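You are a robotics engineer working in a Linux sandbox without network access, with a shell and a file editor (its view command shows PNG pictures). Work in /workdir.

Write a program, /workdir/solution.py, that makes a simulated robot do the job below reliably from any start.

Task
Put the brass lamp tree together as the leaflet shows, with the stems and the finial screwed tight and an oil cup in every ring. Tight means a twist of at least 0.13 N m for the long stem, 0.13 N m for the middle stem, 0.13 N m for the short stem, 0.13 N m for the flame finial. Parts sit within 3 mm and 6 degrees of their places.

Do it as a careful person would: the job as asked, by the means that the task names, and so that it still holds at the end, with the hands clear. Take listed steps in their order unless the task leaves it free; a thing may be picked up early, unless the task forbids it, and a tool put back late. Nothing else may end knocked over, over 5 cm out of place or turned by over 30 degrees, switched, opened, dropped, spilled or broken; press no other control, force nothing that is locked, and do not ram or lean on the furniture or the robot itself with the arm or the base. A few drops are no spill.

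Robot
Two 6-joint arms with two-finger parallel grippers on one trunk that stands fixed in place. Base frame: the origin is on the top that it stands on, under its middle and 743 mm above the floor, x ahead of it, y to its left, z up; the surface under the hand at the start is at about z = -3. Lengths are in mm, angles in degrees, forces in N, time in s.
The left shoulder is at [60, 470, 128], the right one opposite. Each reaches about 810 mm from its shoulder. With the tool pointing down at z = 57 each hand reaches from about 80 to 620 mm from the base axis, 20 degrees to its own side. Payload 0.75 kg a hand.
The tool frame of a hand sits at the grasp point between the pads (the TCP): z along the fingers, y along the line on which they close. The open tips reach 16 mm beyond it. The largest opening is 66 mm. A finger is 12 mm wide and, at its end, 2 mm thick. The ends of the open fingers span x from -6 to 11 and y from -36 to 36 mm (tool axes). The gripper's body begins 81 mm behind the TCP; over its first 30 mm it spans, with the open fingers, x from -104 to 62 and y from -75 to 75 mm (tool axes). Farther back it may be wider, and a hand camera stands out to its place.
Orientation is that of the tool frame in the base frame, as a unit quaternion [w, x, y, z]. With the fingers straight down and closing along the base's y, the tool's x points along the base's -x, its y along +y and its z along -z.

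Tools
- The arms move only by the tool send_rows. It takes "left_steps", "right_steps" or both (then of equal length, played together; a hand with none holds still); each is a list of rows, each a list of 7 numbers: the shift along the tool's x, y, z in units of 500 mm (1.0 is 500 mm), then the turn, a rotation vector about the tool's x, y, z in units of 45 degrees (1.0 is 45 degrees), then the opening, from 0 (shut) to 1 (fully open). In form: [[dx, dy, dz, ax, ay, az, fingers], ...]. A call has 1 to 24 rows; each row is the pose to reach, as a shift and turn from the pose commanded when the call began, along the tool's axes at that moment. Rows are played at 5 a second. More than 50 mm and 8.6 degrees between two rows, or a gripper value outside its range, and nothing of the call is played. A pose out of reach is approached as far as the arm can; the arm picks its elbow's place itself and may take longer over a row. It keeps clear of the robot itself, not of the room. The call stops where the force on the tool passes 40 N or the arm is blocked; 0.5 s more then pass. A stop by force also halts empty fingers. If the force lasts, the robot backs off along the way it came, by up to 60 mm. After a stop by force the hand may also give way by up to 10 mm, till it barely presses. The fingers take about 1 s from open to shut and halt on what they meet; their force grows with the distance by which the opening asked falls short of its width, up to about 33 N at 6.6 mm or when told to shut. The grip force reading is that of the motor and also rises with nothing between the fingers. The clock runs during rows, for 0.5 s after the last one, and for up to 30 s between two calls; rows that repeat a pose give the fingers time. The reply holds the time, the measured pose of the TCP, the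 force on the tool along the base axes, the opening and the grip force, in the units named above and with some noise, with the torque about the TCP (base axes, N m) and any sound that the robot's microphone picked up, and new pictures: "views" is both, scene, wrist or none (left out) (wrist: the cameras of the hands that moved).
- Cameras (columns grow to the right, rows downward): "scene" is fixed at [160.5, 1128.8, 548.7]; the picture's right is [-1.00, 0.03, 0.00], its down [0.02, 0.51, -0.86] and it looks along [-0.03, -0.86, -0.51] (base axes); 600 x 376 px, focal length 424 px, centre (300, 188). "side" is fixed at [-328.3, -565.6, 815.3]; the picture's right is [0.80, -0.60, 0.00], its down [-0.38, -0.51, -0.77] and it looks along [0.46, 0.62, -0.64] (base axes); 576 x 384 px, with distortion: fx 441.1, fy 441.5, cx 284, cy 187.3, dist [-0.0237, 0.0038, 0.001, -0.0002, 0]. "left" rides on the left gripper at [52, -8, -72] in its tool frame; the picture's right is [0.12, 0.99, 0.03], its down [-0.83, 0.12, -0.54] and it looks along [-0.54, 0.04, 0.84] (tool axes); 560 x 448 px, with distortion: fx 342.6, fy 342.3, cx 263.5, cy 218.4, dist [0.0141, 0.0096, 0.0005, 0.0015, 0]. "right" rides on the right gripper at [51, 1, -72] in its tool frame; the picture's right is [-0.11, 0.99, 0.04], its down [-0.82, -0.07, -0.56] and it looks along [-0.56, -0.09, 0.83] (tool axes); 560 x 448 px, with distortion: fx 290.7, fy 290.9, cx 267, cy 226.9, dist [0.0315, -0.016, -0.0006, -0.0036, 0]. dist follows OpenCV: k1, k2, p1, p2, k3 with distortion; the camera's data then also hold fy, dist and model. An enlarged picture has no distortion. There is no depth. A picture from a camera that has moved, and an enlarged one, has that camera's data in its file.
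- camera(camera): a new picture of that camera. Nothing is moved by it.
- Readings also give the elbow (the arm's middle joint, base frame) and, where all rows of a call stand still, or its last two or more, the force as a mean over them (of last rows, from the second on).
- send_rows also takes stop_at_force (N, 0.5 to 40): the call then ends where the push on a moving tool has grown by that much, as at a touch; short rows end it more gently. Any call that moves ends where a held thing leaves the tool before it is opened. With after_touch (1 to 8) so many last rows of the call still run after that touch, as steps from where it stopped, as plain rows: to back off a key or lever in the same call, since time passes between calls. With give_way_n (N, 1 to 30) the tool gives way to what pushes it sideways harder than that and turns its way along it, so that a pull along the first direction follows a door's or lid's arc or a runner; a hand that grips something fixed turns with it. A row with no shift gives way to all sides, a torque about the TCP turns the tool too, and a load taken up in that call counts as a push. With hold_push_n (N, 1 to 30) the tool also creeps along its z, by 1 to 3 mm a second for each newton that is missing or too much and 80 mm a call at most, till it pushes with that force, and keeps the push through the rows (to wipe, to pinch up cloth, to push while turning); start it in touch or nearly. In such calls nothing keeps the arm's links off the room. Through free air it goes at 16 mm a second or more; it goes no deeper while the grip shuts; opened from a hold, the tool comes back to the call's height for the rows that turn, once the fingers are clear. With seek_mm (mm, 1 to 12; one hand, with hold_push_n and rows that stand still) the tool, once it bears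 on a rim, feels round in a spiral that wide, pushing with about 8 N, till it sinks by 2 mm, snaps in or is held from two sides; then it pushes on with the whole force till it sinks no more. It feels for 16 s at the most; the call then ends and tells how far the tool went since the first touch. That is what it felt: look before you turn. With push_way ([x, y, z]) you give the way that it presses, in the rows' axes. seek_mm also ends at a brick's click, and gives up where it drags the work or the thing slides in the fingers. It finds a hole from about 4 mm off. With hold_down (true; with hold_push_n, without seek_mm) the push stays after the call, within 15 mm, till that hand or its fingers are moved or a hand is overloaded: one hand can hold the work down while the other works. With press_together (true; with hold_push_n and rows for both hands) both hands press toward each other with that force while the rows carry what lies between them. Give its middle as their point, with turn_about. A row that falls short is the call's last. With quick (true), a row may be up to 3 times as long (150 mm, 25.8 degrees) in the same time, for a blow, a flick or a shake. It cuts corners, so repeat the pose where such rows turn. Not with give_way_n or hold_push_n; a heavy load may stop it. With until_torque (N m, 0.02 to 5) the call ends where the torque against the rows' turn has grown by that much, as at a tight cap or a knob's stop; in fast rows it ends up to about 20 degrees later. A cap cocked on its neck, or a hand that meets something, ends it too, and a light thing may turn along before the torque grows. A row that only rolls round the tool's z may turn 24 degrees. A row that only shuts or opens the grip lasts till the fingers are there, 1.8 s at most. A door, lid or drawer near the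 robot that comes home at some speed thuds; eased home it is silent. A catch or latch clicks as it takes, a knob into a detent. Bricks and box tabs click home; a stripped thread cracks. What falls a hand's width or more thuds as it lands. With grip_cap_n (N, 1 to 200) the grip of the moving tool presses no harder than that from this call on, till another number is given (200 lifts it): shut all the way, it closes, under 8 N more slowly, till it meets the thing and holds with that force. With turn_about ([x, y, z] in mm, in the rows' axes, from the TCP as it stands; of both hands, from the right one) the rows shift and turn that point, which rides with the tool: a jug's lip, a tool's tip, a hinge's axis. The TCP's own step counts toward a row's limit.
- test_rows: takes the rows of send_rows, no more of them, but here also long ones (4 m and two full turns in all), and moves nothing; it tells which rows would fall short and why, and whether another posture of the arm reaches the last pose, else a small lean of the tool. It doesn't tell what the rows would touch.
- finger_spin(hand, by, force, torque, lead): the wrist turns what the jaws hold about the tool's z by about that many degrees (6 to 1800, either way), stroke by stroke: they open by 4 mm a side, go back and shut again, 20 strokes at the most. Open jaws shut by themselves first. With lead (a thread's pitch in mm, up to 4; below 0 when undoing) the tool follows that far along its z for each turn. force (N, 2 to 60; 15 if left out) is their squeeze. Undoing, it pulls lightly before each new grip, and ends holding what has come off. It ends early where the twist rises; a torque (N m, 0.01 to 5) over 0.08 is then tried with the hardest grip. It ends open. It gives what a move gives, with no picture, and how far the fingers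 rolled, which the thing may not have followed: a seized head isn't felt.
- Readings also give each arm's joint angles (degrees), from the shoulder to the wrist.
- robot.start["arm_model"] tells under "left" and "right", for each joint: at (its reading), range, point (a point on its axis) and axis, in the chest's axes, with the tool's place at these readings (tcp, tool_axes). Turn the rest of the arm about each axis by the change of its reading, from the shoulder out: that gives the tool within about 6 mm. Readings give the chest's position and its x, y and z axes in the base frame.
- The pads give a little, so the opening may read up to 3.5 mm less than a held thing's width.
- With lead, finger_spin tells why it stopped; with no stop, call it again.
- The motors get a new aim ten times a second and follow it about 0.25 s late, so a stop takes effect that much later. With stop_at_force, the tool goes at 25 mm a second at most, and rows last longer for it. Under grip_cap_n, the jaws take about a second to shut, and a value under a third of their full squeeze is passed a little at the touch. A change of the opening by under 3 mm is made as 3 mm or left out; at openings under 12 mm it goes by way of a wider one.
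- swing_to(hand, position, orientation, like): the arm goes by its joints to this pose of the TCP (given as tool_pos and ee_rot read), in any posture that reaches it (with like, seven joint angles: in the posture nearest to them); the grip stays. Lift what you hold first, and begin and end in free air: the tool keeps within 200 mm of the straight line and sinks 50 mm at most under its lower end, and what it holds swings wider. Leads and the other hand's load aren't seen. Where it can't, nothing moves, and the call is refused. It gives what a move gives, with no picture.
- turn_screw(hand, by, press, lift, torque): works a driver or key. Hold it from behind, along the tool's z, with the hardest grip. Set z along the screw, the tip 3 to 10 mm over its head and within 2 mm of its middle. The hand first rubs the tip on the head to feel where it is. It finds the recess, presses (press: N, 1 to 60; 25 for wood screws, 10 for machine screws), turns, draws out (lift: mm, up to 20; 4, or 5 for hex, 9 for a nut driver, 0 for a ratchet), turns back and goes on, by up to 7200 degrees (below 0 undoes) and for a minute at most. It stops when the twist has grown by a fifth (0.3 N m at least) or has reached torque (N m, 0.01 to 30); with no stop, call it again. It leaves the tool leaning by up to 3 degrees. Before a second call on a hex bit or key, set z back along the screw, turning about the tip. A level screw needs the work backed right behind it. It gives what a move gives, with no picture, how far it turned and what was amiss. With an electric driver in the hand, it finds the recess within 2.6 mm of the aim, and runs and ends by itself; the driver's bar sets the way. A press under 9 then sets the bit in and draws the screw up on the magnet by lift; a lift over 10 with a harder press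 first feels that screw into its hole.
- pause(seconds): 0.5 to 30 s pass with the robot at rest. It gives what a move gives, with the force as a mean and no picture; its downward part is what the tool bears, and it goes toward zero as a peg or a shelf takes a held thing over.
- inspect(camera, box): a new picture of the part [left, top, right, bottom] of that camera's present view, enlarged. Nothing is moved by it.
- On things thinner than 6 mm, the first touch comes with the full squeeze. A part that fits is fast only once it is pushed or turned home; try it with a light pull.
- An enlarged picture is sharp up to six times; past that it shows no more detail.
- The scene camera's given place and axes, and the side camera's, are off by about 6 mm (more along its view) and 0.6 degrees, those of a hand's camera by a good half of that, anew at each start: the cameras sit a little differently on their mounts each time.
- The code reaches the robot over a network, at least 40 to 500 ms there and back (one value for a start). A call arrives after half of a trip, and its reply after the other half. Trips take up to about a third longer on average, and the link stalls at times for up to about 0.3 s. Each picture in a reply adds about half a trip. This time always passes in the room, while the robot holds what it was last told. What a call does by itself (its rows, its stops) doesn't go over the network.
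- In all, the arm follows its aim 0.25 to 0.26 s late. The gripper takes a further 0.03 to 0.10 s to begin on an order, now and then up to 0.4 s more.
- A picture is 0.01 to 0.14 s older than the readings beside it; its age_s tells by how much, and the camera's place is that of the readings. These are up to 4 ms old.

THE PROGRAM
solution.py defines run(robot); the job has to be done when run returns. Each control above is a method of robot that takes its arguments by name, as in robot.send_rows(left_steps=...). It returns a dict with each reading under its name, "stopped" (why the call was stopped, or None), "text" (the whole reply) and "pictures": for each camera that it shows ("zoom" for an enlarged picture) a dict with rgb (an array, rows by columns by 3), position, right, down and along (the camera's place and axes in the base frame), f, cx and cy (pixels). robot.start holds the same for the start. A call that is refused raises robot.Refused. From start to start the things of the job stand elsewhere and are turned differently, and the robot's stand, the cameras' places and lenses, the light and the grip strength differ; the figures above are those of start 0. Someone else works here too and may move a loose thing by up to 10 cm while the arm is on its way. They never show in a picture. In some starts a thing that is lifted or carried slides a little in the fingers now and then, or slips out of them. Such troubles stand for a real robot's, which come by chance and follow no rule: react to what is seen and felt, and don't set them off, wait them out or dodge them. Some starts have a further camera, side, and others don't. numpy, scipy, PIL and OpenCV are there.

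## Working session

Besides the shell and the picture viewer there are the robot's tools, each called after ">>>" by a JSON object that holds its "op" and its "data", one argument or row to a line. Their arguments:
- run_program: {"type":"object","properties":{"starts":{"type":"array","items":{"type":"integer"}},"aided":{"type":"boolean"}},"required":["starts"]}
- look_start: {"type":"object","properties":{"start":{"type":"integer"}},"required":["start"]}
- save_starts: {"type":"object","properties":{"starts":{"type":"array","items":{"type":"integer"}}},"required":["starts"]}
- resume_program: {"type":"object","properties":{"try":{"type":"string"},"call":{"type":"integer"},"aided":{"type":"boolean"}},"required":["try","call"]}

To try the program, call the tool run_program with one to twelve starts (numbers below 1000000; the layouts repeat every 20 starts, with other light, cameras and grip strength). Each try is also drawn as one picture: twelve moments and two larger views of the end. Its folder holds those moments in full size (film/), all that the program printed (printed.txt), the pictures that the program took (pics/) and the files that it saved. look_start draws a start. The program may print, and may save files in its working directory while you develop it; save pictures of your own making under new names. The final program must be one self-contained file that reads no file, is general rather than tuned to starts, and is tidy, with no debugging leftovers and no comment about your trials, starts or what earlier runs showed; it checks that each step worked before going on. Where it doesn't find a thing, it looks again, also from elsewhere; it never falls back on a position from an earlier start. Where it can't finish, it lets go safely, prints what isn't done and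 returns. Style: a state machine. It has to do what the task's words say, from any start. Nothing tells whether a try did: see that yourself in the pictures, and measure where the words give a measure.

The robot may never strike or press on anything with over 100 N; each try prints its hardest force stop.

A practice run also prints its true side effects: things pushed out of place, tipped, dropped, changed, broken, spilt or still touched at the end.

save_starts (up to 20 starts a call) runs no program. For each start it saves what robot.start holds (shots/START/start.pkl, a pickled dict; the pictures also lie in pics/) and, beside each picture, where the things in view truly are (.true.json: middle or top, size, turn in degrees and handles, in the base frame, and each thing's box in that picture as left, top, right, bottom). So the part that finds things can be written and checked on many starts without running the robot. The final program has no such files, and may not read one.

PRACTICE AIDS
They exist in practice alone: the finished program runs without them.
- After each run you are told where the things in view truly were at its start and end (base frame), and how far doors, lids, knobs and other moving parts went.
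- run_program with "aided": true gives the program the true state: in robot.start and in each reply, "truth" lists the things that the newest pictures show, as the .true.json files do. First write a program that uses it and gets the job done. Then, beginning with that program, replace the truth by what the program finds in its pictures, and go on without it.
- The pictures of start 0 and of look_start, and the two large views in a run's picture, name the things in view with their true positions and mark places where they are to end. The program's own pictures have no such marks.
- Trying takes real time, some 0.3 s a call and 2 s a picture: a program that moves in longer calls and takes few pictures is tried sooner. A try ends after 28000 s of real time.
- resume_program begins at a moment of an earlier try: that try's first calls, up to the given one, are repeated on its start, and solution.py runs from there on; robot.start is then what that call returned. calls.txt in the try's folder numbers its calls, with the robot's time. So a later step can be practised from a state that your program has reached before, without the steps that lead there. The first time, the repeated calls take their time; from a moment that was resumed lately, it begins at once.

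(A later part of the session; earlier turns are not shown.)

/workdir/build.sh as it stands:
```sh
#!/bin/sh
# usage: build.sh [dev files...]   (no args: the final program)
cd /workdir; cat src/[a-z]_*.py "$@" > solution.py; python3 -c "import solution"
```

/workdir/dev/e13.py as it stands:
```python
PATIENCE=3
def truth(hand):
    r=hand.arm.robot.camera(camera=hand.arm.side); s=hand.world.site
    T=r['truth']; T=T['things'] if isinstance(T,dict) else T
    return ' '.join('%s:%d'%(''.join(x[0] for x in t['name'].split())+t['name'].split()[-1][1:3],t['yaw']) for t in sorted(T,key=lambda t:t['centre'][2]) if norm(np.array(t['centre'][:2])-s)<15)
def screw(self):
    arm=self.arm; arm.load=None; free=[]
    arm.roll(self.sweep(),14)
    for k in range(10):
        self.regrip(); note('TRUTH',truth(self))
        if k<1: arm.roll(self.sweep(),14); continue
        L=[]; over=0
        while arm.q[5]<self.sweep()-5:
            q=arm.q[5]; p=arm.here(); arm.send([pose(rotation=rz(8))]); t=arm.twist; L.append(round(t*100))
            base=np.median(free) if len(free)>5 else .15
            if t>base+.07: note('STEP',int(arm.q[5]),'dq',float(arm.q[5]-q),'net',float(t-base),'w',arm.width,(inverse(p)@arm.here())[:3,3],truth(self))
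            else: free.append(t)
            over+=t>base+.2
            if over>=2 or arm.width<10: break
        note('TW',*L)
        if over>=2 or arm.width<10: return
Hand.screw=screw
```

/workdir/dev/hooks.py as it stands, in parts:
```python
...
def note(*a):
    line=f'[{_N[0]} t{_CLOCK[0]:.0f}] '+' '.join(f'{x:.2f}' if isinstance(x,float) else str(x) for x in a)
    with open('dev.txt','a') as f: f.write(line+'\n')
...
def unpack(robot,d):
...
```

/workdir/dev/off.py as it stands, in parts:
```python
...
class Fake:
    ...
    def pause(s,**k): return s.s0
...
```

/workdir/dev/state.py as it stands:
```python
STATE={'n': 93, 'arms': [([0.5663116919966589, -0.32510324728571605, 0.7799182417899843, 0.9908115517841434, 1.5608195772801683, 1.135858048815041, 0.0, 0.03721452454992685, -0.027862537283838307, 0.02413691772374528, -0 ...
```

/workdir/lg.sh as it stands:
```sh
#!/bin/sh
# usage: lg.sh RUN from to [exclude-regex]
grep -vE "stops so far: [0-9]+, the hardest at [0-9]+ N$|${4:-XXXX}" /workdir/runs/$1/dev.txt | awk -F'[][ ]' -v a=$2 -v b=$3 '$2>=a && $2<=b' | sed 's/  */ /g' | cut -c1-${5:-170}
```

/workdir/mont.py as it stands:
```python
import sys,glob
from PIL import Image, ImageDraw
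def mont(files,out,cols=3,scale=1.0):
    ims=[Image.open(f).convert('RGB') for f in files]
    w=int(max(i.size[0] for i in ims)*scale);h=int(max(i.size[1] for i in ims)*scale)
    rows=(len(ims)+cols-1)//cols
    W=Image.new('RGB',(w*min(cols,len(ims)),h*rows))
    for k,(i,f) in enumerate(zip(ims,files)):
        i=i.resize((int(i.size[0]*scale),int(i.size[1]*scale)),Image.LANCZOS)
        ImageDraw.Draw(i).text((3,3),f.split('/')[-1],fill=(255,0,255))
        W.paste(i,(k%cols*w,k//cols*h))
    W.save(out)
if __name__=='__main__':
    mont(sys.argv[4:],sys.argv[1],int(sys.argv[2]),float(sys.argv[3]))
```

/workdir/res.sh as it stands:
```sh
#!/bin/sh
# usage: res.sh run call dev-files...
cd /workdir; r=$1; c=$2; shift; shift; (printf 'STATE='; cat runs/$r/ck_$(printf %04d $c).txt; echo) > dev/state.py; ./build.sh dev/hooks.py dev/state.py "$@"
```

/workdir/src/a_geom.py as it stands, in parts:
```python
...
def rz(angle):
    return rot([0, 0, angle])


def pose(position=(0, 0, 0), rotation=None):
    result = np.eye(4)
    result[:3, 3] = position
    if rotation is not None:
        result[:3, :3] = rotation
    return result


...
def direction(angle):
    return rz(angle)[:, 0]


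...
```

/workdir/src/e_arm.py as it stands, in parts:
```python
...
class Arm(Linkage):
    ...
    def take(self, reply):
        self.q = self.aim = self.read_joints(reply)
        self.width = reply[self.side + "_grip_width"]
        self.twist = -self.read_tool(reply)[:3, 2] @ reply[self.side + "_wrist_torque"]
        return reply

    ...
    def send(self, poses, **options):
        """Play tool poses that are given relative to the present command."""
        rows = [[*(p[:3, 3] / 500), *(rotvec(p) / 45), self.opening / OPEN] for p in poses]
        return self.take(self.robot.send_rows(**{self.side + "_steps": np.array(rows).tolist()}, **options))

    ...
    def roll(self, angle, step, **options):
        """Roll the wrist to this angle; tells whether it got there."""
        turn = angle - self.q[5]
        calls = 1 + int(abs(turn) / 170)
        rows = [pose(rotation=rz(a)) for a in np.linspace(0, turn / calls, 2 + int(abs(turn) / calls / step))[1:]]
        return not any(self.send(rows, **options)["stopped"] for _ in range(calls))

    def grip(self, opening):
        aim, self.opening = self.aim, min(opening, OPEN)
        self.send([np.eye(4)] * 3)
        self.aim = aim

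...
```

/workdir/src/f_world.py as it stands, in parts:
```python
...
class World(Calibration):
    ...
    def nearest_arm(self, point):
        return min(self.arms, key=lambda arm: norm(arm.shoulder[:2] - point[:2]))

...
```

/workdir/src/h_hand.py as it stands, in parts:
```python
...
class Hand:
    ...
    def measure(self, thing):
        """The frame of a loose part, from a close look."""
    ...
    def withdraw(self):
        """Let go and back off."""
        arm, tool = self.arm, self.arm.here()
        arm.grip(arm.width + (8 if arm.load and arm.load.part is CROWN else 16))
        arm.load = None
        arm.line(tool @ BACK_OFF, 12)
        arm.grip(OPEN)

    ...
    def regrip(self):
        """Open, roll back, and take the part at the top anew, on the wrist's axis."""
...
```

```bash
cd /workdir && ls runs/023_start14/ck_* | tr '\n' ' '; cat > dev/e14.py <<'E'
def main(robot):
    w=unpack(robot,STATE); arm=w.nearest_arm(w.site); h=Hand(w,arm)
    def tighten(tag,lim=.42):
        h.regrip(); L=[]; note(tag,truth(h))
        for k in range(25):
            arm.send([pose(rotation=rz(4))]); L.append('%d/%s'%(round(arm.twist*100)-12,truth(h).split(':')[-1]))
            if arm.twist>lim: break
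        note('   ',*L); arm.grip(45); note('   ',truth(h))
    tighten('again')
    tighten('again2')
    robot.pause(seconds=30); robot.pause(seconds=30)
    tighten('after 60 s')
    arm.grip(0)
    for k in range(4): arm.send([pose(direction(a)*6) for a in range(0,1000,45)]+[pose()])
    tighten('after wobble')
    arm.grip(0)
    for k in range(3): arm.send([pose([0,0,z]) for z in (5,10,12,12,12,5,0,0)])
    tighten('after press')
    tighten('again')
E
./res.sh 023_start14 385 dev/e13.py dev/e14.py
```

```text
runs/023_start14/ck_0113.txt runs/023_start14/ck_0134.txt runs/023_start14/ck_0154.txt runs/023_start14/ck_0385.txt runs/023_start14/ck_0405.txt runs/023_start14/ck_0423.txt runs/023_start14/ck_0450.txt runs/023_start14/ck_0466.txt runs/023_start14/ck_0503.txt runs/023_start14/ck_0802.txt runs/023_start14/ck_0819.txt runs/023_start14/ck_0837.txt runs/023_start14/ck_0860.txt runs/023_start14/ck_0884.txt runs/023_start14/ck_0906.txt runs/023_start14/ck_1185.txt runs/023_start14/ck_1223.txt runs/023_start14/ck_1553.txt 
```

>>> {"op": "resume_program", "data": {
  "try": "023_start14",
  "call": 385,
  "aided": true
}}

```text
start 14: the program ran to its end; ended at 681 s after 161 calls; force stops 0; side effects: the hand isn't clear of lt long stem; picture: runs/024_start14/film.png
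truly, at the start (base frame, mm): lamp foot middle [285.0, 136.0, 37.0], turned -87.0 degrees; drip dish middle [279.0, 291.0, 7.0], turned -83.0 degrees; lamp collar middle [323.0, -30.0, 7.0], turned -131.0 degrees; large lamp cross middle [266.0, 435.0, 5.0], turned -51.0 degrees; large oil cup middle [313.0, -367.0, 13.0], turned -105.0 degrees; large oil cup middle [440.0, -170.0, 13.0], turned -31.0 degrees; large oil cup middle [358.0, -306.0, 13.0], turned -101.0 degrees; large oil cup middle [442.0, 260.0, 13.0], turned 68.0 degrees; small lamp cross middle [181.0, -77.0, 5.0], turned 65.0 degrees; small oil cup middle [203.0, 652.0, 13.0], turned 41.0 degrees; small oil cup middle [81.0, -236.0, 13.0], turned 26.0 degrees; small oil cup middle [427.0, 72.0, 13.0], turned 170.0 degrees; small oil cup middle [405.0, -273.0, 13.0], turned 115.0 degrees; crown dish middle [422.0, -59.0, 5.0], turned -169.0 degrees; long stem middle [321.0, -192.0, 16.0], turned -143.0 degrees; middle stem middle [30.0, -341.0, 15.0], turned -13.0 degrees
truly, at the end (base frame, mm): lamp foot middle [285.0, 136.0, 37.0], turned -89.0 degrees; drip dish middle [285.0, 136.0, 41.0], turned -109.0 degrees; lamp collar middle [285.0, 135.0, 56.0], turned 169.0 degrees; large lamp cross middle [266.0, 435.0, 5.0], turned -51.0 degrees; large oil cup middle [313.0, -367.0, 13.0], turned -105.0 degrees; large oil cup middle [440.0, -170.0, 13.0], turned -31.0 degrees; large oil cup middle [358.0, -306.0, 13.0], turned -101.0 degrees; large oil cup middle [442.0, 260.0, 13.0], turned 68.0 degrees; small lamp cross middle [181.0, -77.0, 5.0], turned 65.0 degrees; small oil cup middle [203.0, 652.0, 13.0], turned 41.0 degrees; small oil cup middle [81.0, -236.0, 13.0], turned 26.0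 degrees; small oil cup middle [427.0, 72.0, 13.0], turned 170.0 degrees; small oil cup middle [405.0, -273.0, 13.0], turned 115.0 degrees; crown dish middle [422.0, -59.0, 5.0], turned -169.0 degrees; long stem middle [285.0, 136.0, 106.0], turned -144.0 degrees; middle stem middle [30.0, -341.0, 15.0], turned -13.0 degrees
```

```bash
cd /workdir && ./lg.sh $(ls runs | tail -1) 0 9999 "  move|match" 300
```

```text
[394 t487] again lfoo:-88 ddis:-108 lcol:171 lste:-44
[444 t511] 4/-47 -2/-51 2/-55 4/-59 1/-63 -2/-67 3/-71 2/-75 0/-79 5/-83 1/-87 2/-91 1/-95 2/-99 1/-102 4/-106 -3/-111 1/-114 1/-119 3/-122 9/-126 13/-130 8/-134 1/-138 22/-142
[446 t513] lfoo:-88 ddis:-108 lcol:170 lste:-142
[460 t532] again2 lfoo:-88 ddis:-108 lcol:170 lste:-142
[466 t535] 16/-142 17/-142 36/-142
[468 t536] lfoo:-88 ddis:-109 lcol:170 lste:-142
[477 t604] after 60 s lfoo:-88 ddis:-109 lcol:170 lste:-142
[485 t609] 18/-142 12/-142 26/-142 40/-142
[487 t610] lfoo:-88 ddis:-109 lcol:170 lste:-142
[500 t642] after wobble lfoo:-89 ddis:-109 lcol:170 lste:-143
[508 t646] 15/-143 12/-143 30/-143 38/-143
[510 t647] lfoo:-89 ddis:-109 lcol:170 lste:-143
[521 t664] after press lfoo:-89 ddis:-109 lcol:170 lste:-143
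[529 t668] 20/-144 9/-144 30/-144 40/-144
[531 t669] lfoo:-89 ddis:-109 lcol:169 lste:-144
[538 t676] again lfoo:-89 ddis:-109 lcol:169 lste:-144
[544 t679] 19/-144 10/-144 32/-144
[546 t681] lfoo:-89 ddis:-109 lcol:169 lste:-144
[546 t681] END real 298.36 cpu 2.20
```

```bash
cd /workdir && ./lg.sh 023_start14 361 385 | cut -c1-150; cat > dev/e14.py <<'E'
def main(robot):
    w=unpack(robot,STATE); arm=w.nearest_arm(w.site); h=Hand(w,arm)
    def tighten(tag,lim=.3):
        h.regrip(); L=[]; note(tag,truth(h))
        for k in range(40):
            r=arm.send([pose(rotation=rz(4))]); L.append('%d/%s'%(round(arm.twist*100)-12,truth(h).split(':')[-1]))
            if arm.twist>lim: break
        note('   ',*L,r['left_contact_force']); L=[]
        for k in range(5): arm.take(robot.pause(seconds=2)); L.append(round(arm.twist*100)-12)
        arm.grip(45); note('  hold',*L,truth(h))
    for k in range(7): tighten('again')
E
./res.sh 023_start14 385 dev/e13.py dev/e14.py
```

```text
[361 t452] TW 14 11 11 11 11 12 13 14 10 16 15 14 13 16 14 19 15 14 15 16 16 15 14 14 12 17 17 11 14 16 13 13 10 10 9 10 12 15 14 17
[365 t458] match left long stem 0.92 at [280.2 136.4 62.6] off [-0.2 -0.5 1.5 0.2 0. -0. ]
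[366 t460] move l 1 [280. 135.8 133.9] err [ 0.9 -0.6 -1. ] dq [-0.04 0.29 -0.22 0.2 0.04 -0.34] F [0.1, -1.7, 4.9] w 42.80
[367 t461] move l 1 [280. 135.7 133. ] err [ 0.5 -0.1 0. ] dq [ 0.03 0.05 -0.07 0.05 -0.01 0.02] F [2.1, -4.5, -0.1] w 42.80
[369 t463] TRUTH lfoo:-87 ddis:-108 lcol:171 lste:25
[377 t469] STEP -103 dq 7.67 net 0.15 w 27.60 [ 0. 0. -0.] lfoo:-87 ddis:-108 lcol:171 lste:-30
[379 t470] STEP -96 dq 7.80 net 0.28 w 27.60 [0. 0. 0.1] lfoo:-87 ddis:-108 lcol:171 lste:-38
[381 t471] STEP -88 dq 7.93 net 0.32 w 27.90 [0.4 0. 0. ] lfoo:-88 ddis:-108 lcol:171 lste:-44
[381 t471] TW 11 10 8 10 11 10 27 40 44
[383 t474] move l 4 [280.1 135.3 182.5] err [-0.3 0.7 -0.2] dq [-0.04 0.08 -0.06 0.12 0.31 0.86] F [-0.6, 1.0, -5.5] w 43.70
[384 t476] STATE check
[385 t476] match left long stem 0.89 at [280.2 136.4 62.6] off [-0.1 -0.5 1.1 0.1 -0. 0. ]
[385 t476] CHECKPOINT ON 4 long stem
[385 t476] PICK left large cross 0 [260.8 435.2 38.7] cost 4.04 leans 0 0 to [280.2 136.4 127.7] FINAL
```

>>> {"op": "resume_program", "data": {
  "try": "023_start14",
  "call": 361,
  "aided": true
}}

```text
start 14: the program ran to its end; ended at 650 s after 176 calls; force stops 0; side effects: the hand isn't clear of lt long stem; picture: runs/025_start14/film.png
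truly, at the start (base frame, mm): lamp foot middle [285.0, 136.0, 37.0], turned -87.0 degrees; drip dish middle [279.0, 291.0, 7.0], turned -83.0 degrees; lamp collar middle [323.0, -30.0, 7.0], turned -131.0 degrees; large lamp cross middle [266.0, 435.0, 5.0], turned -51.0 degrees; large oil cup middle [313.0, -367.0, 13.0], turned -105.0 degrees; large oil cup middle [440.0, -170.0, 13.0], turned -31.0 degrees; large oil cup middle [358.0, -306.0, 13.0], turned -101.0 degrees; large oil cup middle [442.0, 260.0, 13.0], turned 68.0 degrees; small lamp cross middle [181.0, -77.0, 5.0], turned 65.0 degrees; small oil cup middle [203.0, 652.0, 13.0], turned 41.0 degrees; small oil cup middle [81.0, -236.0, 13.0], turned 26.0 degrees; small oil cup middle [427.0, 72.0, 13.0], turned 170.0 degrees; small oil cup middle [405.0, -273.0, 13.0], turned 115.0 degrees; crown dish middle [422.0, -59.0, 5.0], turned -169.0 degrees; long stem middle [321.0, -192.0, 16.0], turned -143.0 degrees; middle stem middle [30.0, -341.0, 15.0], turned -13.0 degrees
truly, at the end (base frame, mm): lamp foot middle [285.0, 136.0, 37.0], turned -89.0 degrees; drip dish middle [285.0, 135.0, 41.0], turned -109.0 degrees; lamp collar middle [285.0, 135.0, 56.0], turned 170.0 degrees; large lamp cross middle [266.0, 435.0, 5.0], turned -51.0 degrees; large oil cup middle [313.0, -367.0, 13.0], turned -105.0 degrees; large oil cup middle [440.0, -170.0, 13.0], turned -31.0 degrees; large oil cup middle [358.0, -306.0, 13.0], turned -101.0 degrees; large oil cup middle [442.0, 260.0, 13.0], turned 68.0 degrees; small lamp cross middle [181.0, -77.0, 5.0], turned 65.0 degrees; small oil cup middle [203.0, 652.0, 13.0], turned 41.0 degrees; small oil cup middle [81.0, -236.0, 13.0], turned 26.0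 degrees; small oil cup middle [427.0, 72.0, 13.0], turned 170.0 degrees; small oil cup middle [405.0, -273.0, 13.0], turned 115.0 degrees; crown dish middle [422.0, -59.0, 5.0], turned -169.0 degrees; long stem middle [285.0, 136.0, 106.0], turned -104.0 degrees; middle stem middle [30.0, -341.0, 15.0], turned -13.0 degrees
```

```bash
cd /workdir && ./lg.sh $(ls runs | tail -1) 0 9999 "  move" 300
```

```text
[392 t459] match left long stem 0.91 at [280.2 136.4 62.6] off [-0.3 -0.4 1.4 0.3 -0. 0. ]
[396 t465] again lfoo:-87 ddis:-108 lcol:171 lste:25
[428 t480] 4/22 4/18 2/14 1/10 4/6 -1/2 4/-2 2/-6 4/-10 4/-14 7/-18 9/-22 5/-26 16/-30 18/-34 29/-38 [-0.8, 0.3, -0.5]
[435 t495] hold 19 16 11 8 6 lfoo:-88 ddis:-108 lcol:171 lste:-38
[438 t497] match left long stem 0.93 at [280.2 136.4 62.6] off [-0.6 -0.5 0.9 0.2 0. -0. ]
[441 t500] again lfoo:-88 ddis:-108 lcol:171 lste:-38
[443 t501] 27/-40 [3.9, -6.0, 0.1]
[450 t516] hold 10 -3 -7 -3 1 lfoo:-88 ddis:-109 lcol:170 lste:-40
[453 t518] match left long stem 0.92 at [280.2 136.4 62.6] off [-0.9 -0.2 0.8 0.2 -0. 0. ]
[460 t527] again lfoo:-88 ddis:-109 lcol:170 lste:-40
[474 t534] 4/-44 0/-48 7/-52 4/-56 9/-60 12/-64 46/-66 [0.5, 0.4, 0.4]
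[481 t549] hold 0 -5 -5 -7 -2 lfoo:-88 ddis:-109 lcol:170 lste:-67
[484 t551] match left long stem 0.93 at [280.2 136.4 62.6] off [-0.8 -0.4 0.7 0.2 -0. 0. ]
[487 t555] again lfoo:-88 ddis:-109 lcol:170 lste:-67
[489 t556] 31/-67 [4.0, -6.6, 0.0]
[496 t570] hold 25 24 16 17 18 lfoo:-88 ddis:-109 lcol:170 lste:-68
[499 t572] match left long stem 0.91 at [280.2 136.4 62.6] off [-0.8 -0.4 0.9 0.2 0. -0. ]
[506 t582] again lfoo:-88 ddis:-109 lcol:170 lste:-68
[516 t586] -2/-71 -1/-75 5/-79 15/-83 19/-86 [-1.2, 1.3, -0.7]
[523 t601] hold -1 -5 -4 -4 -2 lfoo:-88 ddis:-109 lcol:170 lste:-87
[526 t603] match left long stem 0.90 at [280.2 136.4 62.6] off [-1. -0.2 0.7 0.3 -0. 0. ]
[529 t606] again lfoo:-88 ddis:-109 lcol:170 lste:-87
[531 t607] 41/-87 [4.4, -7.0, -0.4]
[538 t622] hold 33 26 26 22 24 lfoo:-88 ddis:-109 lcol:170 lste:-87
[541 t624] match left long stem 0.92 at [280.2 136.4 62.6] off [-0.9 -0.1 0.8 0.3 -0. 0. ]
[546 t631] again lfoo:-88 ddis:-109 lcol:170 lste:-87
[554 t635] 4/-90 10/-94 13/-104 19/-104 [1.2, -1.6, 0.1]
[561 t649] hold 8 3 1 -5 -3 lfoo:-89 ddis:-109 lcol:170 lste:-104
[561 t649] END real 363.69 cpu 2.21
```

```bash
cd /workdir && cat > dev/e14.py <<'E'
def main(robot):
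    w=unpack(robot,STATE); arm=w.nearest_arm(w.site); h=Hand(w,arm)
    def go(tag,lim=.37,n=26,step=6):
        L=[]
        for k in range(n):
            r=arm.send([pose(rotation=rz(step))]); L.append('%d/%s'%(round(arm.twist*100)-12*np.sign(step),truth(h).split(':')[-1]))
            if arm.twist>lim: break
        note(tag,*L,r['left_contact_force'])
    h.regrip(); go('first'); go('back',9,3,-16); go('fwd')
    arm.grip(45); arm.grip(0); go('quick release')
    robot.pause(seconds=15); go('held 15')
    arm.grip(45); robot.pause(seconds=15); arm.grip(0); go('released 15')
    h.withdraw(); h.regrip(); go('withdrawn')
    h.withdraw(); robot.pause(seconds=15); h.regrip(); go('withdrawn 15')
    arm.grip(45); arm.roll(60,22); arm.grip(0)
    go('back',9,10,-16); go('fwd')
    go('on',9,3)
E
./res.sh 023_start14 385 dev/e13.py dev/e14.py
```

```text
(no output)
```

>>> {"op": "resume_program", "data": {
  "try": "023_start14",
  "call": 361,
  "aided": true
}}

```text
start 14: the program ran to its end; ended at 601 s after 128 calls; force stops 0; side effects: lt long stem is still touched; picture: runs/026_start14/film.png
truly, at the start (base frame, mm): lamp foot middle [285.0, 136.0, 37.0], turned -87.0 degrees; drip dish middle [279.0, 291.0, 7.0], turned -83.0 degrees; lamp collar middle [323.0, -30.0, 7.0], turned -131.0 degrees; large lamp cross middle [266.0, 435.0, 5.0], turned -51.0 degrees; large oil cup middle [313.0, -367.0, 13.0], turned -105.0 degrees; large oil cup middle [440.0, -170.0, 13.0], turned -31.0 degrees; large oil cup middle [358.0, -306.0, 13.0], turned -101.0 degrees; large oil cup middle [442.0, 260.0, 13.0], turned 68.0 degrees; small lamp cross middle [181.0, -77.0, 5.0], turned 65.0 degrees; small oil cup middle [203.0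, 652.0, 13.0], turned 41.0 degrees; small oil cup middle [81.0, -236.0, 13.0], turned 26.0 degrees; small oil cup middle [427.0, 72.0, 13.0], turned 170.0 degrees; small oil cup middle [405.0, -273.0, 13.0], turned 115.0 degrees; crown dish middle [422.0, -59.0, 5.0], turned -169.0 degrees; long stem middle [321.0, -192.0, 16.0], turned -143.0 degrees; middle stem middle [30.0, -341.0, 15.0], turned -13.0 degrees
truly, at the end (base frame, mm): lamp foot middle [285.0, 136.0, 37.0], turned -89.0 degrees; drip dish middle [285.0, 136.0, 42.0], turned -109.0 degrees; lamp collar middle [285.0, 136.0, 56.0], turned 170.0 degrees; large lamp cross middle [266.0, 435.0, 5.0], turned -51.0 degrees; large oil cup middle [313.0, -367.0, 13.0], turned -105.0 degrees; large oil cup middle [440.0, -170.0, 13.0], turned -31.0 degrees; large oil cup middle [358.0, -306.0, 13.0], turned -101.0 degrees; large oil cup middle [442.0, 260.0, 13.0], turned 68.0 degrees; small lamp cross middle [181.0, -77.0, 5.0], turned 65.0 degrees; small oil cup middle [203.0, 652.0, 13.0], turned 41.0 degrees; small oil cup middle [81.0, -236.0, 13.0], turned 26.0 degrees; small oil cup middle [427.0, 72.0, 13.0], turned 170.0 degrees; small oil cup middle [405.0, -273.0, 13.0], turned 115.0 degrees; crown dish middle [422.0, -59.0, 5.0], turned -169.0 degrees; long stem middle [285.0, 136.0, 106.0], turned -63.0 degrees; middle stem middle [30.0, -341.0, 15.0], turned -13.0 degrees
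```

```bash
cd /workdir && ./lg.sh $(ls runs | tail -1) 0 9999 "  move" 300
```

```text
[392 t459] match left long stem 0.92 at [280.2 136.4 62.6] off [-0.5 -0.5 1.3 0.3 -0. 0. ]
[420 t479] first 4/20 5/14 4/8 2/2 2/-4 3/-10 2/-16 7/-22 13/-28 16/-34 31/-39 [-2.3, 4.3, 0.0]
[426 t482] back -4/-25 4/-8 -1/8 [-2.2, 4.8, 0.3]
[442 t490] fwd 1/2 0/-4 6/-10 2/-16 3/-22 8/-28 19/-34 30/-39 [-2.7, 4.6, -0.1]
[446 t494] quick release 28/-44 [0.4, -2.7, 0.3]
[449 t510] held 15 32/-46 [-3.9, 8.2, 0.4]
[458 t532] released 15 2/-52 18/-57 29/-60 [-3.8, 4.7, -0.1]
[464 t540] match left long stem 0.94 at [280.2 136.4 62.6] off [-0.9 -0.1 0.7 0.1 0.1 -0. ]
[469 t549] withdrawn 25/-60 [-2.7, 1.1, 0.0]
[476 t572] match left long stem 0.90 at [280.2 136.4 62.6] off [-0.8 0. 0.3 0. 0.1 -0. ]
[481 t581] withdrawn 15 27/-63 [1.0, -1.7, 0.7]
[505 t597] back -13/-63 -26/-63 -33/-63 -26/-63 -17/-63 -26/-63 -31/-63 -14/-63 -22/-63 -34/-63 [0.0, -0.1, -0.1]
[507 t598] fwd 29/-63 [1.3, -4.4, 0.5]
[513 t601] on 28/-63 19/-63 15/-63 [0.1, -0.2, -0.2]
[513 t601] END real 225.45 cpu 1.48
```

```bash
cd /workdir
./lg.sh 023_start0 346 356; ./lg.sh 023_start1 200 277 "  move|in hand|match left long" | tail -18; ./lg.sh 023_start3 138 145;  ./lg.sh 023_start3 985 1017; cd runs; python3 ../mont.py /tmp/a.png 4 0.55 023_start0/m034[6-9].jpg 023_start0/m035[0-5].jpg $(ls 023_start1/m027*.jpg | tail -2) $(ls 023_start3/m10[01]*.jpg) $(ls 023_start3/m099*.jpg | tail -1)
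```

```text
[346 t588] move l 1 [239.7 138. 166.7] err [ 0.1 -0.8 2.7] dq [-0.09 -0.05 -0.46 0.08 0.35 0.06] F [-0.3, -1.8, 0.6] w 29.10
[347 t589] move l 1 [239.7 138. 166.7] err [ 0.4 -1. 1.7] dq [-0.08 -0.1 -0.2 0.12 -0.07 -0.38] F [2.2, -7.7, 7.9] w 29.10
[348 t591] move l 1 [239.7 138. 166.7] err [ 0.3 -0.8 1.7] dq [ 0.04 -0.16 -0.11 -0.11 -0.15 -0.05] F [-0.5, -2.6, 4.1] w 29.10
[349 t593] move l 1 [239.7 138. 166.7] err [ 0. -0.7 1.7] dq [ 0.03 -0.16 -0.12 -0.14 -0.05 0.45] F [2.4, -5.2, 9.3] w 29.10
[350 t594] move l 1 [239.7 138. 166.7] err [-0.1 -0.4 1.6] dq [-0.04 -0.25 0.01 0. -0.16 -0.16] F [2.6, -2.8, 10.7] w 29.10
[351 t596] move l 1 [239.7 138. 166.7] err [-0.2 -0.2 1.5] dq [-0.09 -0.13 -0.12 0.08 0.1 -0.12] F [-3.7, 3.5, 6.2] w 29.10
[352 t598] move l 1 [239.7 138. 166.7] err [-0.2 -0.3 1.5] dq [ 0.05 -0.09 -0.17 -0.18 0.16 0.48] F [-0.9, -2.9, 13.8] w 29.10
[353 t601] move l 1 [239.7 137.5 156.5] err [-0.3 -0.5 9.1] dq [-0.07 -1.05 -0.42 -0.01 0.3 0.08] F [-3.9, 5.5, 16.9] w 29.10
[353 t601] PRESS large cross rise 24.3 [-0.2 -0.3 25.7] -> [-0.4 -0.9 23.3] F [-3.9, 5.5, 16.9]
[354 t604] move l 2 [239.7 138. 181.7] err [ -1. 3.8 -10.9] dq [ 0.03 0.74 1.14 0.23 -0.16 -0.34] F [-0.2, -1.4, -7.9] w 29.10
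[355 t604] match left large cross 0.49 at [239.3 147.4 158. ] off [-0.1 -3.6 -3.7 6. -1.9 4.1]
[355 t604] PRINT Trouble: the large cross has slipped
[355 t604] STATE recover
[356 t608] move l 3 [-40.7 194.8 51.1] err [ 3.2 -2.4 1.1] dq [ 0.53 -0.1 -0.12 0.4 -0.06 -0.1 ] F [-0.4, -2.3, -0.2] w 29.10
[218 t320] match left collar 0.96 at [236.9 65.9 39.2] off [ 0.2 0.9 -1.3 2.9 -0.2 0. ]
[222 t328] PRESS long stem rise 13.3 [-0.5 -1.7 12.4] -> [-0.5 -0.7 9.4] F [-3.4, 10.5, 5.2]
[225 t330] match left collar 0.98 at [237.1 66.4 37.9] off [ 0.7 1.2 -0.2 1.9 -0.8 0. ]
[235 t347] PRESS long stem rise 13.3 [ 1.1 2. 14. ] -> [ 1.6 0.3 14. ] F [-3.3, 7.3, 10.9]
[238 t349] match left collar 0.99 at [237.7 67.3 37.5] off [-0.2 -0. -0. 1.3 0.6 -0. ]
[246 t362] PRESS long stem rise 13.3 [-1.9 -0.3 14.7] -> [-0.6 -1.1 10. ] F [-4.1, 8.6, 4.7]
[249 t365] match left collar 0.99 at [237.5 67.1 37.4] off [-0.3 0.6 0.5 2.2 -0.4 0. ]
[255 t375] PRESS long stem rise 13.3 [ 2.2 -0.3 14.2] -> [-0.1 -1.1 10. ] F [-6.8, 14.8, 6.1]
[258 t378] match left collar 0.97 at [237.1 67.4 37.4] off [ 0.2 0.4 0.9 2.5 -0.5 0. ]
[268 t394] PRESS long stem rise 13.3 [ 0.5 -3.3 12.2] -> [-0.4 -1.2 9.6] F [-2.4, 5.3, 5.4]
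[271 t396] match left collar 1.00 at [237.2 67.5 37.7] off [-0.3 0.8 0.3 2.9 -0.4 0. ]
[276 t405] PRESS long stem rise 13.3 [-0.1 3.5 14.2] -> [ 0.9 0.8 14. ] F [-4.7, 10.0, 9.7]
[277 t407] PRINT Trouble: the long stem does not go onto the stud
[277 t407] STATE recover
[277 t407] PRINT Trouble: the left arm cannot reach that far
[277 t407] STATE recover
[277 t407] PRINT Trouble: the left arm cannot reach that far
[277 t407] STATE finish
[138 t180] match right collar 0.91 at [ 309.2 -343.3 0.3] off [ 1.2 -0.5 -0.8 0.3 0.2 -0. ]
[139 t182] move r 3 [ 312.9 -345.9 33. ] err [-0.6 -3. 0.8] dq [-0.57 -0.48 0.39 0.16 -0.01 -0.79] F [0.0, 2.2, 3.9] w 48.40
[140 t183] move r 1 [ 312.9 -346.2 33.8] err [-0.2 -1.5 -0.9] dq [-0.08 0.23 -0.06 -0.32 0.26 0.39] F [-5.8, -3.6, 0.1] w 48.40
[141 t185] move r 1 [ 312.9 -346.2 32.9] err [1.2 0.8 0.1] dq [ 0.04 -0.01 -0.02 0. -0.35 0.49] F [-1.5, -2.0, 0.2] w 48.40
[142 t186] move r 1 [ 312.9 -346.1 33.1] err [-0.1 1. -0.1] dq [ 0.05 0.03 -0.01 0.27 -0.09 -0.1 ] F [-3.0, -1.7, -0.7] w 48.40
[143 t188] move r 2 [ 312.9 -345.9 17. ] err [0.6 0.3 0.3] dq [ 0.06 0.01 -0.09 -0.12 -0.01 -0.02] F [0.5, -0.5, 4.7] w 48.40
[144 t190] PRINT Trouble: the fingers missed the collar
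[144 t190] STATE recover
[985 t1354] match right short stem 0.86 at [ 400.3 -539.8 -0.6] off [-0.4 0. -0.7 -0. 0.3 0. ]
[985 t1354] PICK right short stem 0 [ 400.1 -540. 120. ] cost 11.04 leans 0 0 to [300.7 -86.4 183.2] FINAL
[986 t1357] move r 2 [ 400.1 -540. 90.2] err [-1. 1.3 -4.2] dq [ 0.2 0.2 0.64 -0.04 -0.75 0.42] F [-8.2, 0.6, -0.4] w 65.50
[987 t1357] match right short stem 0.85 at [ 400.1 -540. -0.6] off [ 0.1 0. -0.7 -0.2 -0. 0. ]
[988 t1359] move r 3 [ 400.1 -539.9 55.8] err [-1.4 -2.3 1.4] dq [-0.38 -0.23 0. -0.08 0.33 -0.45] F [-2.3, 1.0, 2.0] w 37.80
[989 t1360] move r 1 [ 400.1 -540. 57.3] err [0.5 0.1 0.5] dq [-0.02 0.05 -0.18 0.11 0.17 -0.11] F [-0.1, 0.7, -0.1] w 37.80
[990 t1363] move r 2 [ 400.1 -539.9 39.8] err [ 2.7 -0.4 2. ] dq [-0.17 0.18 -0.71 0.41 0.47 -0.46] F [0.8, -0.3, 3.9] w 37.80
[991 t1364] move r 1 [ 400.1 -539.9 39.8] err [-0.7 0.9 -1.2] dq [ 0.4 -0.1 0.42 -0.59 -0.5 0.93] F [9.6, -2.7, -3.7] w 37.80
[992 t1366] move r 1 [ 400. -539.8 38.7] err [-0.6 0.8 -0. ] dq [ 0. 0. 0. 0.23 0.21 -0.14] F [0.5, 0.3, -0.9] w 37.80
[993 t1367] move r 1 [ 400. -539.8 38.7] err [-0.9 -0.4 0.5] dq [ 0. -0.11 0.04 -0.2 0.21 0.01] F [-1.3, 0.2, -1.4] w 37.80
[994 t1368] move r 1 [ 400. -539.8 39.1] err [-0.9 0.3 -0.3] dq [-0.02 -0. 0.07 0.08 0.14 -0.06] F [-2.1, 0.4, -2.5] w 37.80
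[995 t1370] move r 1 [ 400. -539.8 38.9] err [0.5 0.1 0.1] dq [ 0.04 -0.04 0.03 -0.03 -0.18 0.07] F [-0.8, 0.4, -1.9] w 37.80
[997 t1373] move r 4 [ 401.3 -540. 84. ] err [ 0.2 0.5 -1.8] dq [-0.04 0.23 0.1 0.27 -0.23 0.13] F [1.3, 0.6, -8.0] w 21.10
[998 t1373] match right short stem 0.88 at [ 400.2 -539.2 42.1] off [ 0.3 0. -0.1 -0.6 0.5 0. ]
[998 t1373] in hand [ 1.1 0.1 20.2] axis [ -1.1 0.4 -57.3] w 21.10
[1000 t1382] move r 2 [300. -86.3 253.1] err [ 3. -0.8 0. ] dq [-0.09 0.34 -0.54 -0.65 0.32 0.32] F [0.3, 1.8, 3.7] w 21.10
[1001 t1382] match right short stem 0.81 at [304. -87.6 213.2] off [-0.2 0.2 -0.6 0.2 -0.9 0. ]
[1001 t1382] in hand [ 0.5 0.1 21. ] axis [ -2.1 0.3 -57.3] w 21.10
[1002 t1382] match right small cross 0.90 at [300.7 -86.4 174. ] off [ 0.9 -0.9 1.3 1.3 -4.7 -0.1]
[1003 t1384] move r 1 [300.9 -87.2 242.8] err [-3.8 -0.4 -0.6] dq [ 0.4 -0.4 0.74 -0.07 -0.1 -0.28] F [7.7, 13.8, 5.4] w 21.10
[1004 t1385] move r 1 [300.3 -87.1 242.1] err [ 0. 1.3 -1.6] dq [-0. -0.05 0.38 0.2 -0.63 -0.07] F [6.5, 11.7, 5.3] w 21.10
[1005 t1387] move r 1 [300.9 -87.2 242.8] err [ 0.9 -1.7 0.3] dq [-0.15 0.07 -0.16 -0.14 0.43 0.07] F [-7.9, -12.3, -7.9] w 21.10
[1006 t1388] move r 1 [301.1 -87.3 243.1] err [ 0.3 0.5 -0. ] dq [ 0. 0.03 -0.04 0. -0.11 -0. ] F [1.8, 1.9, -1.6] w 21.10
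[1007 t1390] move r 1 [301.1 -87.2 243.1] err [ 0.4 0.7 -0.2] dq [ 0. 0.05 -0.03 0. -0.17 0. ] F [7.1, 11.2, 3.9] w 21.10
[1008 t1391] move r 1 [301.1 -87.2 242.9] err [ 0.4 0.5 -0. ] dq [-0.01 -0.02 0.03 0.01 -0.22 -0.01] F [7.0, 9.8, 3.7] w 21.10
[1009 t1392] move r 1 [301.1 -87.2 242.9] err [-1.1 -1.4 -0.6] dq [ 0.04 0.09 -0.01 -0.02 0.56 -0.08] F [1.7, 1.4, -3.0] w 21.10
[1010 t1394] move r 1 [301.1 -87.1 242.2] err [ 0.1 0.3 -0.5] dq [-0.03 -0.08 0.22 0.09 -0.28 -0.13] F [6.9, 10.9, 3.8] w 21.10
[1011 t1396] move r 1 [301.7 -86.1 232.8] err [-1.1 -0.3 3.4] dq [ 0.03 -0.53 0.16 0.17 -0.15 -0.14] F [2.0, 2.8, 2.8] w 21.10
[1011 t1396] PRESS short stem rise 18.7 [ 0.1 0.4 17.6] -> [-1. 0.4 12.1] F [2.0, 2.8, 2.8]
[1011 t1396] STATE screw
[1014 t1403] TEXT send_rows heard: thud
[1017 t1408] match right short stem 0.20 at [300.7 -87.4 183.3] off [ 0.3 0.2 1.2 -0.9 1.6 0. ]
[1017 t1408] PRINT Trouble: the short stem is not on its stud
[1017 t1408] STATE recoverTraceback (most recent call last):
  File "/workdir/runs/../mont.py", line 14, in <module>
    mont(sys.argv[4:],sys.argv[1],int(sys.argv[2]),float(sys.argv[3]))
    ~~~~^^^^^^^^^^^^^^^^^^^^^^^^^^^^^^^^^^^^^^^^^^^^^^^^^^^^^^^^^^^^^^
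  File "/workdir/runs/../mont.py", line 4, in mont
    ims=[Image.open(f).convert('RGB') for f in files]
         ~~~~~~~~~~^^^
    fp = builtins.open(filename, "rb")
FileNotFoundError: [Errno 2] No such file or directory: '023_start0/m034[6-9].jpg'
```

View /tmp/a.png

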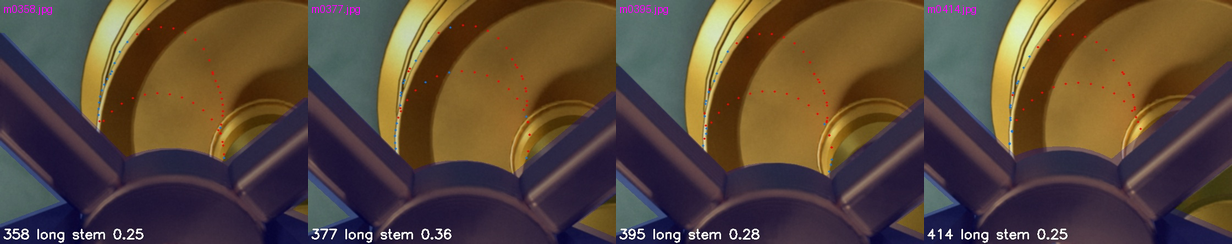

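```bash
cd /workdir && cat > mo.sh <<'E'
#!/bin/sh
# usage: mo.sh RUN from to  -> overlay files
ls /workdir/runs/$1/[mi][0-9]*.jpg | awk -v a=$2 -v b=$3 '{n=substr($0,length($0)-7,4)+0; if(n>=a&&n<=b)print}'
E
chmod +x mo.sh; ./lg.sh 023_start0 325 345 "  move"; ./lg.sh 023_start1 195 218 "  move"; grep -h PRESS runs/02[13]*/dev.txt | grep -E "stem|finial" | sed 's/  */ /g' | cut -d' ' -f4- | cut -c1-100; python3 mont.py /tmp/a.png 4 0.55 $(./mo.sh 023_start0 328 355) $(./mo.sh 023_start1 216 218) $(./mo.sh 023_start3 998 1002)
```

```text
[327 t550] STATE check
[328 t550] match left long stem 0.86 at [240.3 144.4 61.5] off [ 0.2 -1. 1.1 0. 0.3 -0. ]
[328 t550] CHECKPOINT ON 4 long stem
[328 t550] PICK left large cross 0 [277.5 473. -21. ] cost 7.37 leans 0 0 to [240.3 144.4 128.4] FINAL
[330 t554] match left large cross 0.89 at [277.5 473. -1.8] off [ 0.3 -0.1 0.4 0.1 -0.1 0.1]
[335 t564] match left large cross 0.80 at [273.8 473.3 39.9] off [ 1. -1.3 1.3 -1.6 -0.7 -0.1]
[335 t564] in hand [ 4.4 -0.5 8.8] axis [ -1.5 0.4 -57.3] w 29.10
[338 t574] match left large cross 0.78 at [243.9 145.6 169.8] off [ 0. 0.3 1.1 -0.1 0.8 -0.1]
[338 t574] in hand [ 4.9 -0.5 7.8] axis [ -1.3 1.2 -57.3] w 29.10
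[339 t574] match left long stem 0.94 at [240.3 144.4 61.5] off [-0.2 -1.3 0.8 -0. 0.3 0. ]
[342 t582] PRESS large cross rise 24.3 [ 0.3 -0. 25.4] -> [ 0.3 -1.1 25. ] F [-3.0, 3.4, 11.3]
[344 t584] match left large cross 0.77 at [239.7 144.3 165.7] off [ 0.1 0.5 1.6 0.1 -0.2 0.1]
[344 t584] in hand [ 5.4 -0.7 6.3] axis [ -1.7 1.1 -57.3] w 29.10
[345 t584] match left long stem 0.83 at [240.2 143. 62.1] off [ 0.3 0.2 0.6 0.3 -0.1 0. ]
[196 t291] match left long stem 0.89 at [238.2 68.4 85.4] off [-0.2 -1. -0.1 -0.2 0.1 0. ]
[196 t291] in hand [ 0.8 -0.1 35.4] axis [ -0.5 -0.5 -57.3] w 27.90
[197 t291] match left collar 1.00 at [238.4 68.2 40.8] off [-1.3 -1.8 -2.8 2.9 -0.3 0. ]
[202 t300] PRESS long stem rise 13.3 [ 0.2 -0.2 14.3] -> [-0.7 -0.4 8.8] F [-4.3, 9.1, 5.1]
[204 t302] match left long stem 0.92 at [235.9 67.2 78. ] off [ 0.2 -0.9 0.1 -0.6 -0.5 -0. ]
[204 t302] in hand [ 0.9 -0.4 35.5] axis [ -1. 0.1 -57.3] w 27.90
[205 t302] match left collar 0.98 at [237. 65.9 38.6] off [-0.1 -0.1 0.8 -0.8 -0.6 0. ]
[215 t318] PRESS long stem rise 13.3 [-1.5 0.9 12.2] -> [-0.5 -0.4 8.1] F [-4.4, 11.3, 0.9]
[217 t320] match left long stem 0.88 at [237. 66.3 79.9] off [ 0.5 -0.9 -0.1 -0.6 -0.4 -0. ]
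[217 t320] in hand [ 1.1 -0.7 35.7] axis [ -1.4 0.6 -57.3] w 27.90
[218 t320] match left collar 0.96 at [236.9 65.9 39.2] off [ 0.2 0.9 -1.3 2.9 -0.2 0. ]
long stem rise 13.1 [-0.1 -0.1 13.8] -> [-0.2 -1.4 8.4] F [-0.6, 2.1, 4.8]
long stem rise 13.1 [-0.9 0.3 13.4] -> [-0.4 -1. 9.6] F [-4.8, 12.7, 3.3]
long stem rise 13.1 [ 1.1 -1.3 11.8] -> [ 0.3 -1.3 8.3] F [-4.7, 14.6, 1.5]
long stem rise 13.1 [-0.6 4.4 13.8] -> [ 0.7 2. 13.5] F [-4.3, 8.5, 9.2]
long stem rise 13.1 [-2. 0.1 13.7] -> [0.5 0.3 7. ] F [-0.1, 5.8, 3.1]
long stem rise 12.4 [-0.2 0.2 11.5] -> [ 0.1 -1.1 3.5] F [-1.6, -1.8, -0.5]
middle stem rise 18.6 [ 0. 0. 18.1] -> [-1.1 0.6 8.3] F [-2.4, -2.6, -0.7]
long stem rise 13.7 [-0.2 -0.2 14.7] -> [ 0.8 -0.9 6. ] F [-5.1, 8.0, -0.1]
middle stem rise 20.7 [ 0.1 -0. 19.8] -> [-0.2 0.1 11.5] F [-1.9, 2.8, -0.7]
long stem rise 13.6 [-0.3 -0.2 13.9] -> [-0.1 -0.4 6.2] F [-4.1, 5.2, 2.3]
long stem rise 13.3 [ 0.2 -0.2 14.3] -> [-0.7 -0.4 8.8] F [-4.3, 9.1, 5.1]
long stem rise 13.3 [-1.5 0.9 12.2] -> [-0.5 -0.4 8.1] F [-4.4, 11.3, 0.9]
long stem rise 13.3 [-0.5 -1.7 12.4] -> [-0.5 -0.7 9.4] F [-3.4, 10.5, 5.2]
long stem rise 13.3 [ 1.1 2. 14. ] -> [ 1.6 0.3 14. ] F [-3.3, 7.3, 10.9]
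long stem rise 13.3 [-1.9 -0.3 14.7] -> [-0.6 -1.1 10. ] F [-4.1, 8.6, 4.7]
long stem rise 13.3 [ 2.2 -0.3 14.2] -> [-0.1 -1.1 10. ] F [-6.8, 14.8, 6.1]
long stem rise 13.3 [ 0.5 -3.3 12.2] -> [-0.4 -1.2 9.6] F [-2.4, 5.3, 5.4]
long stem rise 13.3 [-0.1 3.5 14.2] -> [ 0.9 0.8 14. ] F [-4.7, 10.0, 9.7]
long stem rise 12.9 [-0.3 -0.3 11.8] -> [-0.9 0.2 5.7] F [-5.7, 7.9, 0.2]
middle stem rise 19.5 [-0.6 1. 19.2] -> [ 0.7 -0.5 10.9] F [-3.2, 3.5, -2.3]
long stem rise 13.3 [ 0.2 0.3 13.6] -> [-1.1 -0.4 7. ] F [-4.2, 5.7, 3.5]
middle stem rise 20.2 [ 0.3 -0.2 19.8] -> [-0.4 -1.7 9.8] F [-1.2, 3.9, -0.5]
short stem rise 20.3 [-0.2 -0.2 20.8] -> [-0.9 -0.1 8.5] F [-4.8, 8.1, -5.7]
finial rise 13.8 [ 0.3 0.4 13.1] -> [-0.4 1.2 7.1] F [-3.4, 5.6, 0.1]
long stem rise 12.4 [ 0.4 0.2 13.1] -> [ 0.7 -2.1 5.3] F [-4.8, -9.3, 0.0]
middle stem rise 18.6 [-0.8 -1.5 17.7] -> [-0.7 -1.5 11. ] F [-1.1, -3.6, 0.7]
short stem rise 18.7 [ 0.1 0.4 17.6] -> [-1. 0.4 12.1] F [2.0, 2.8, 2.8]
```

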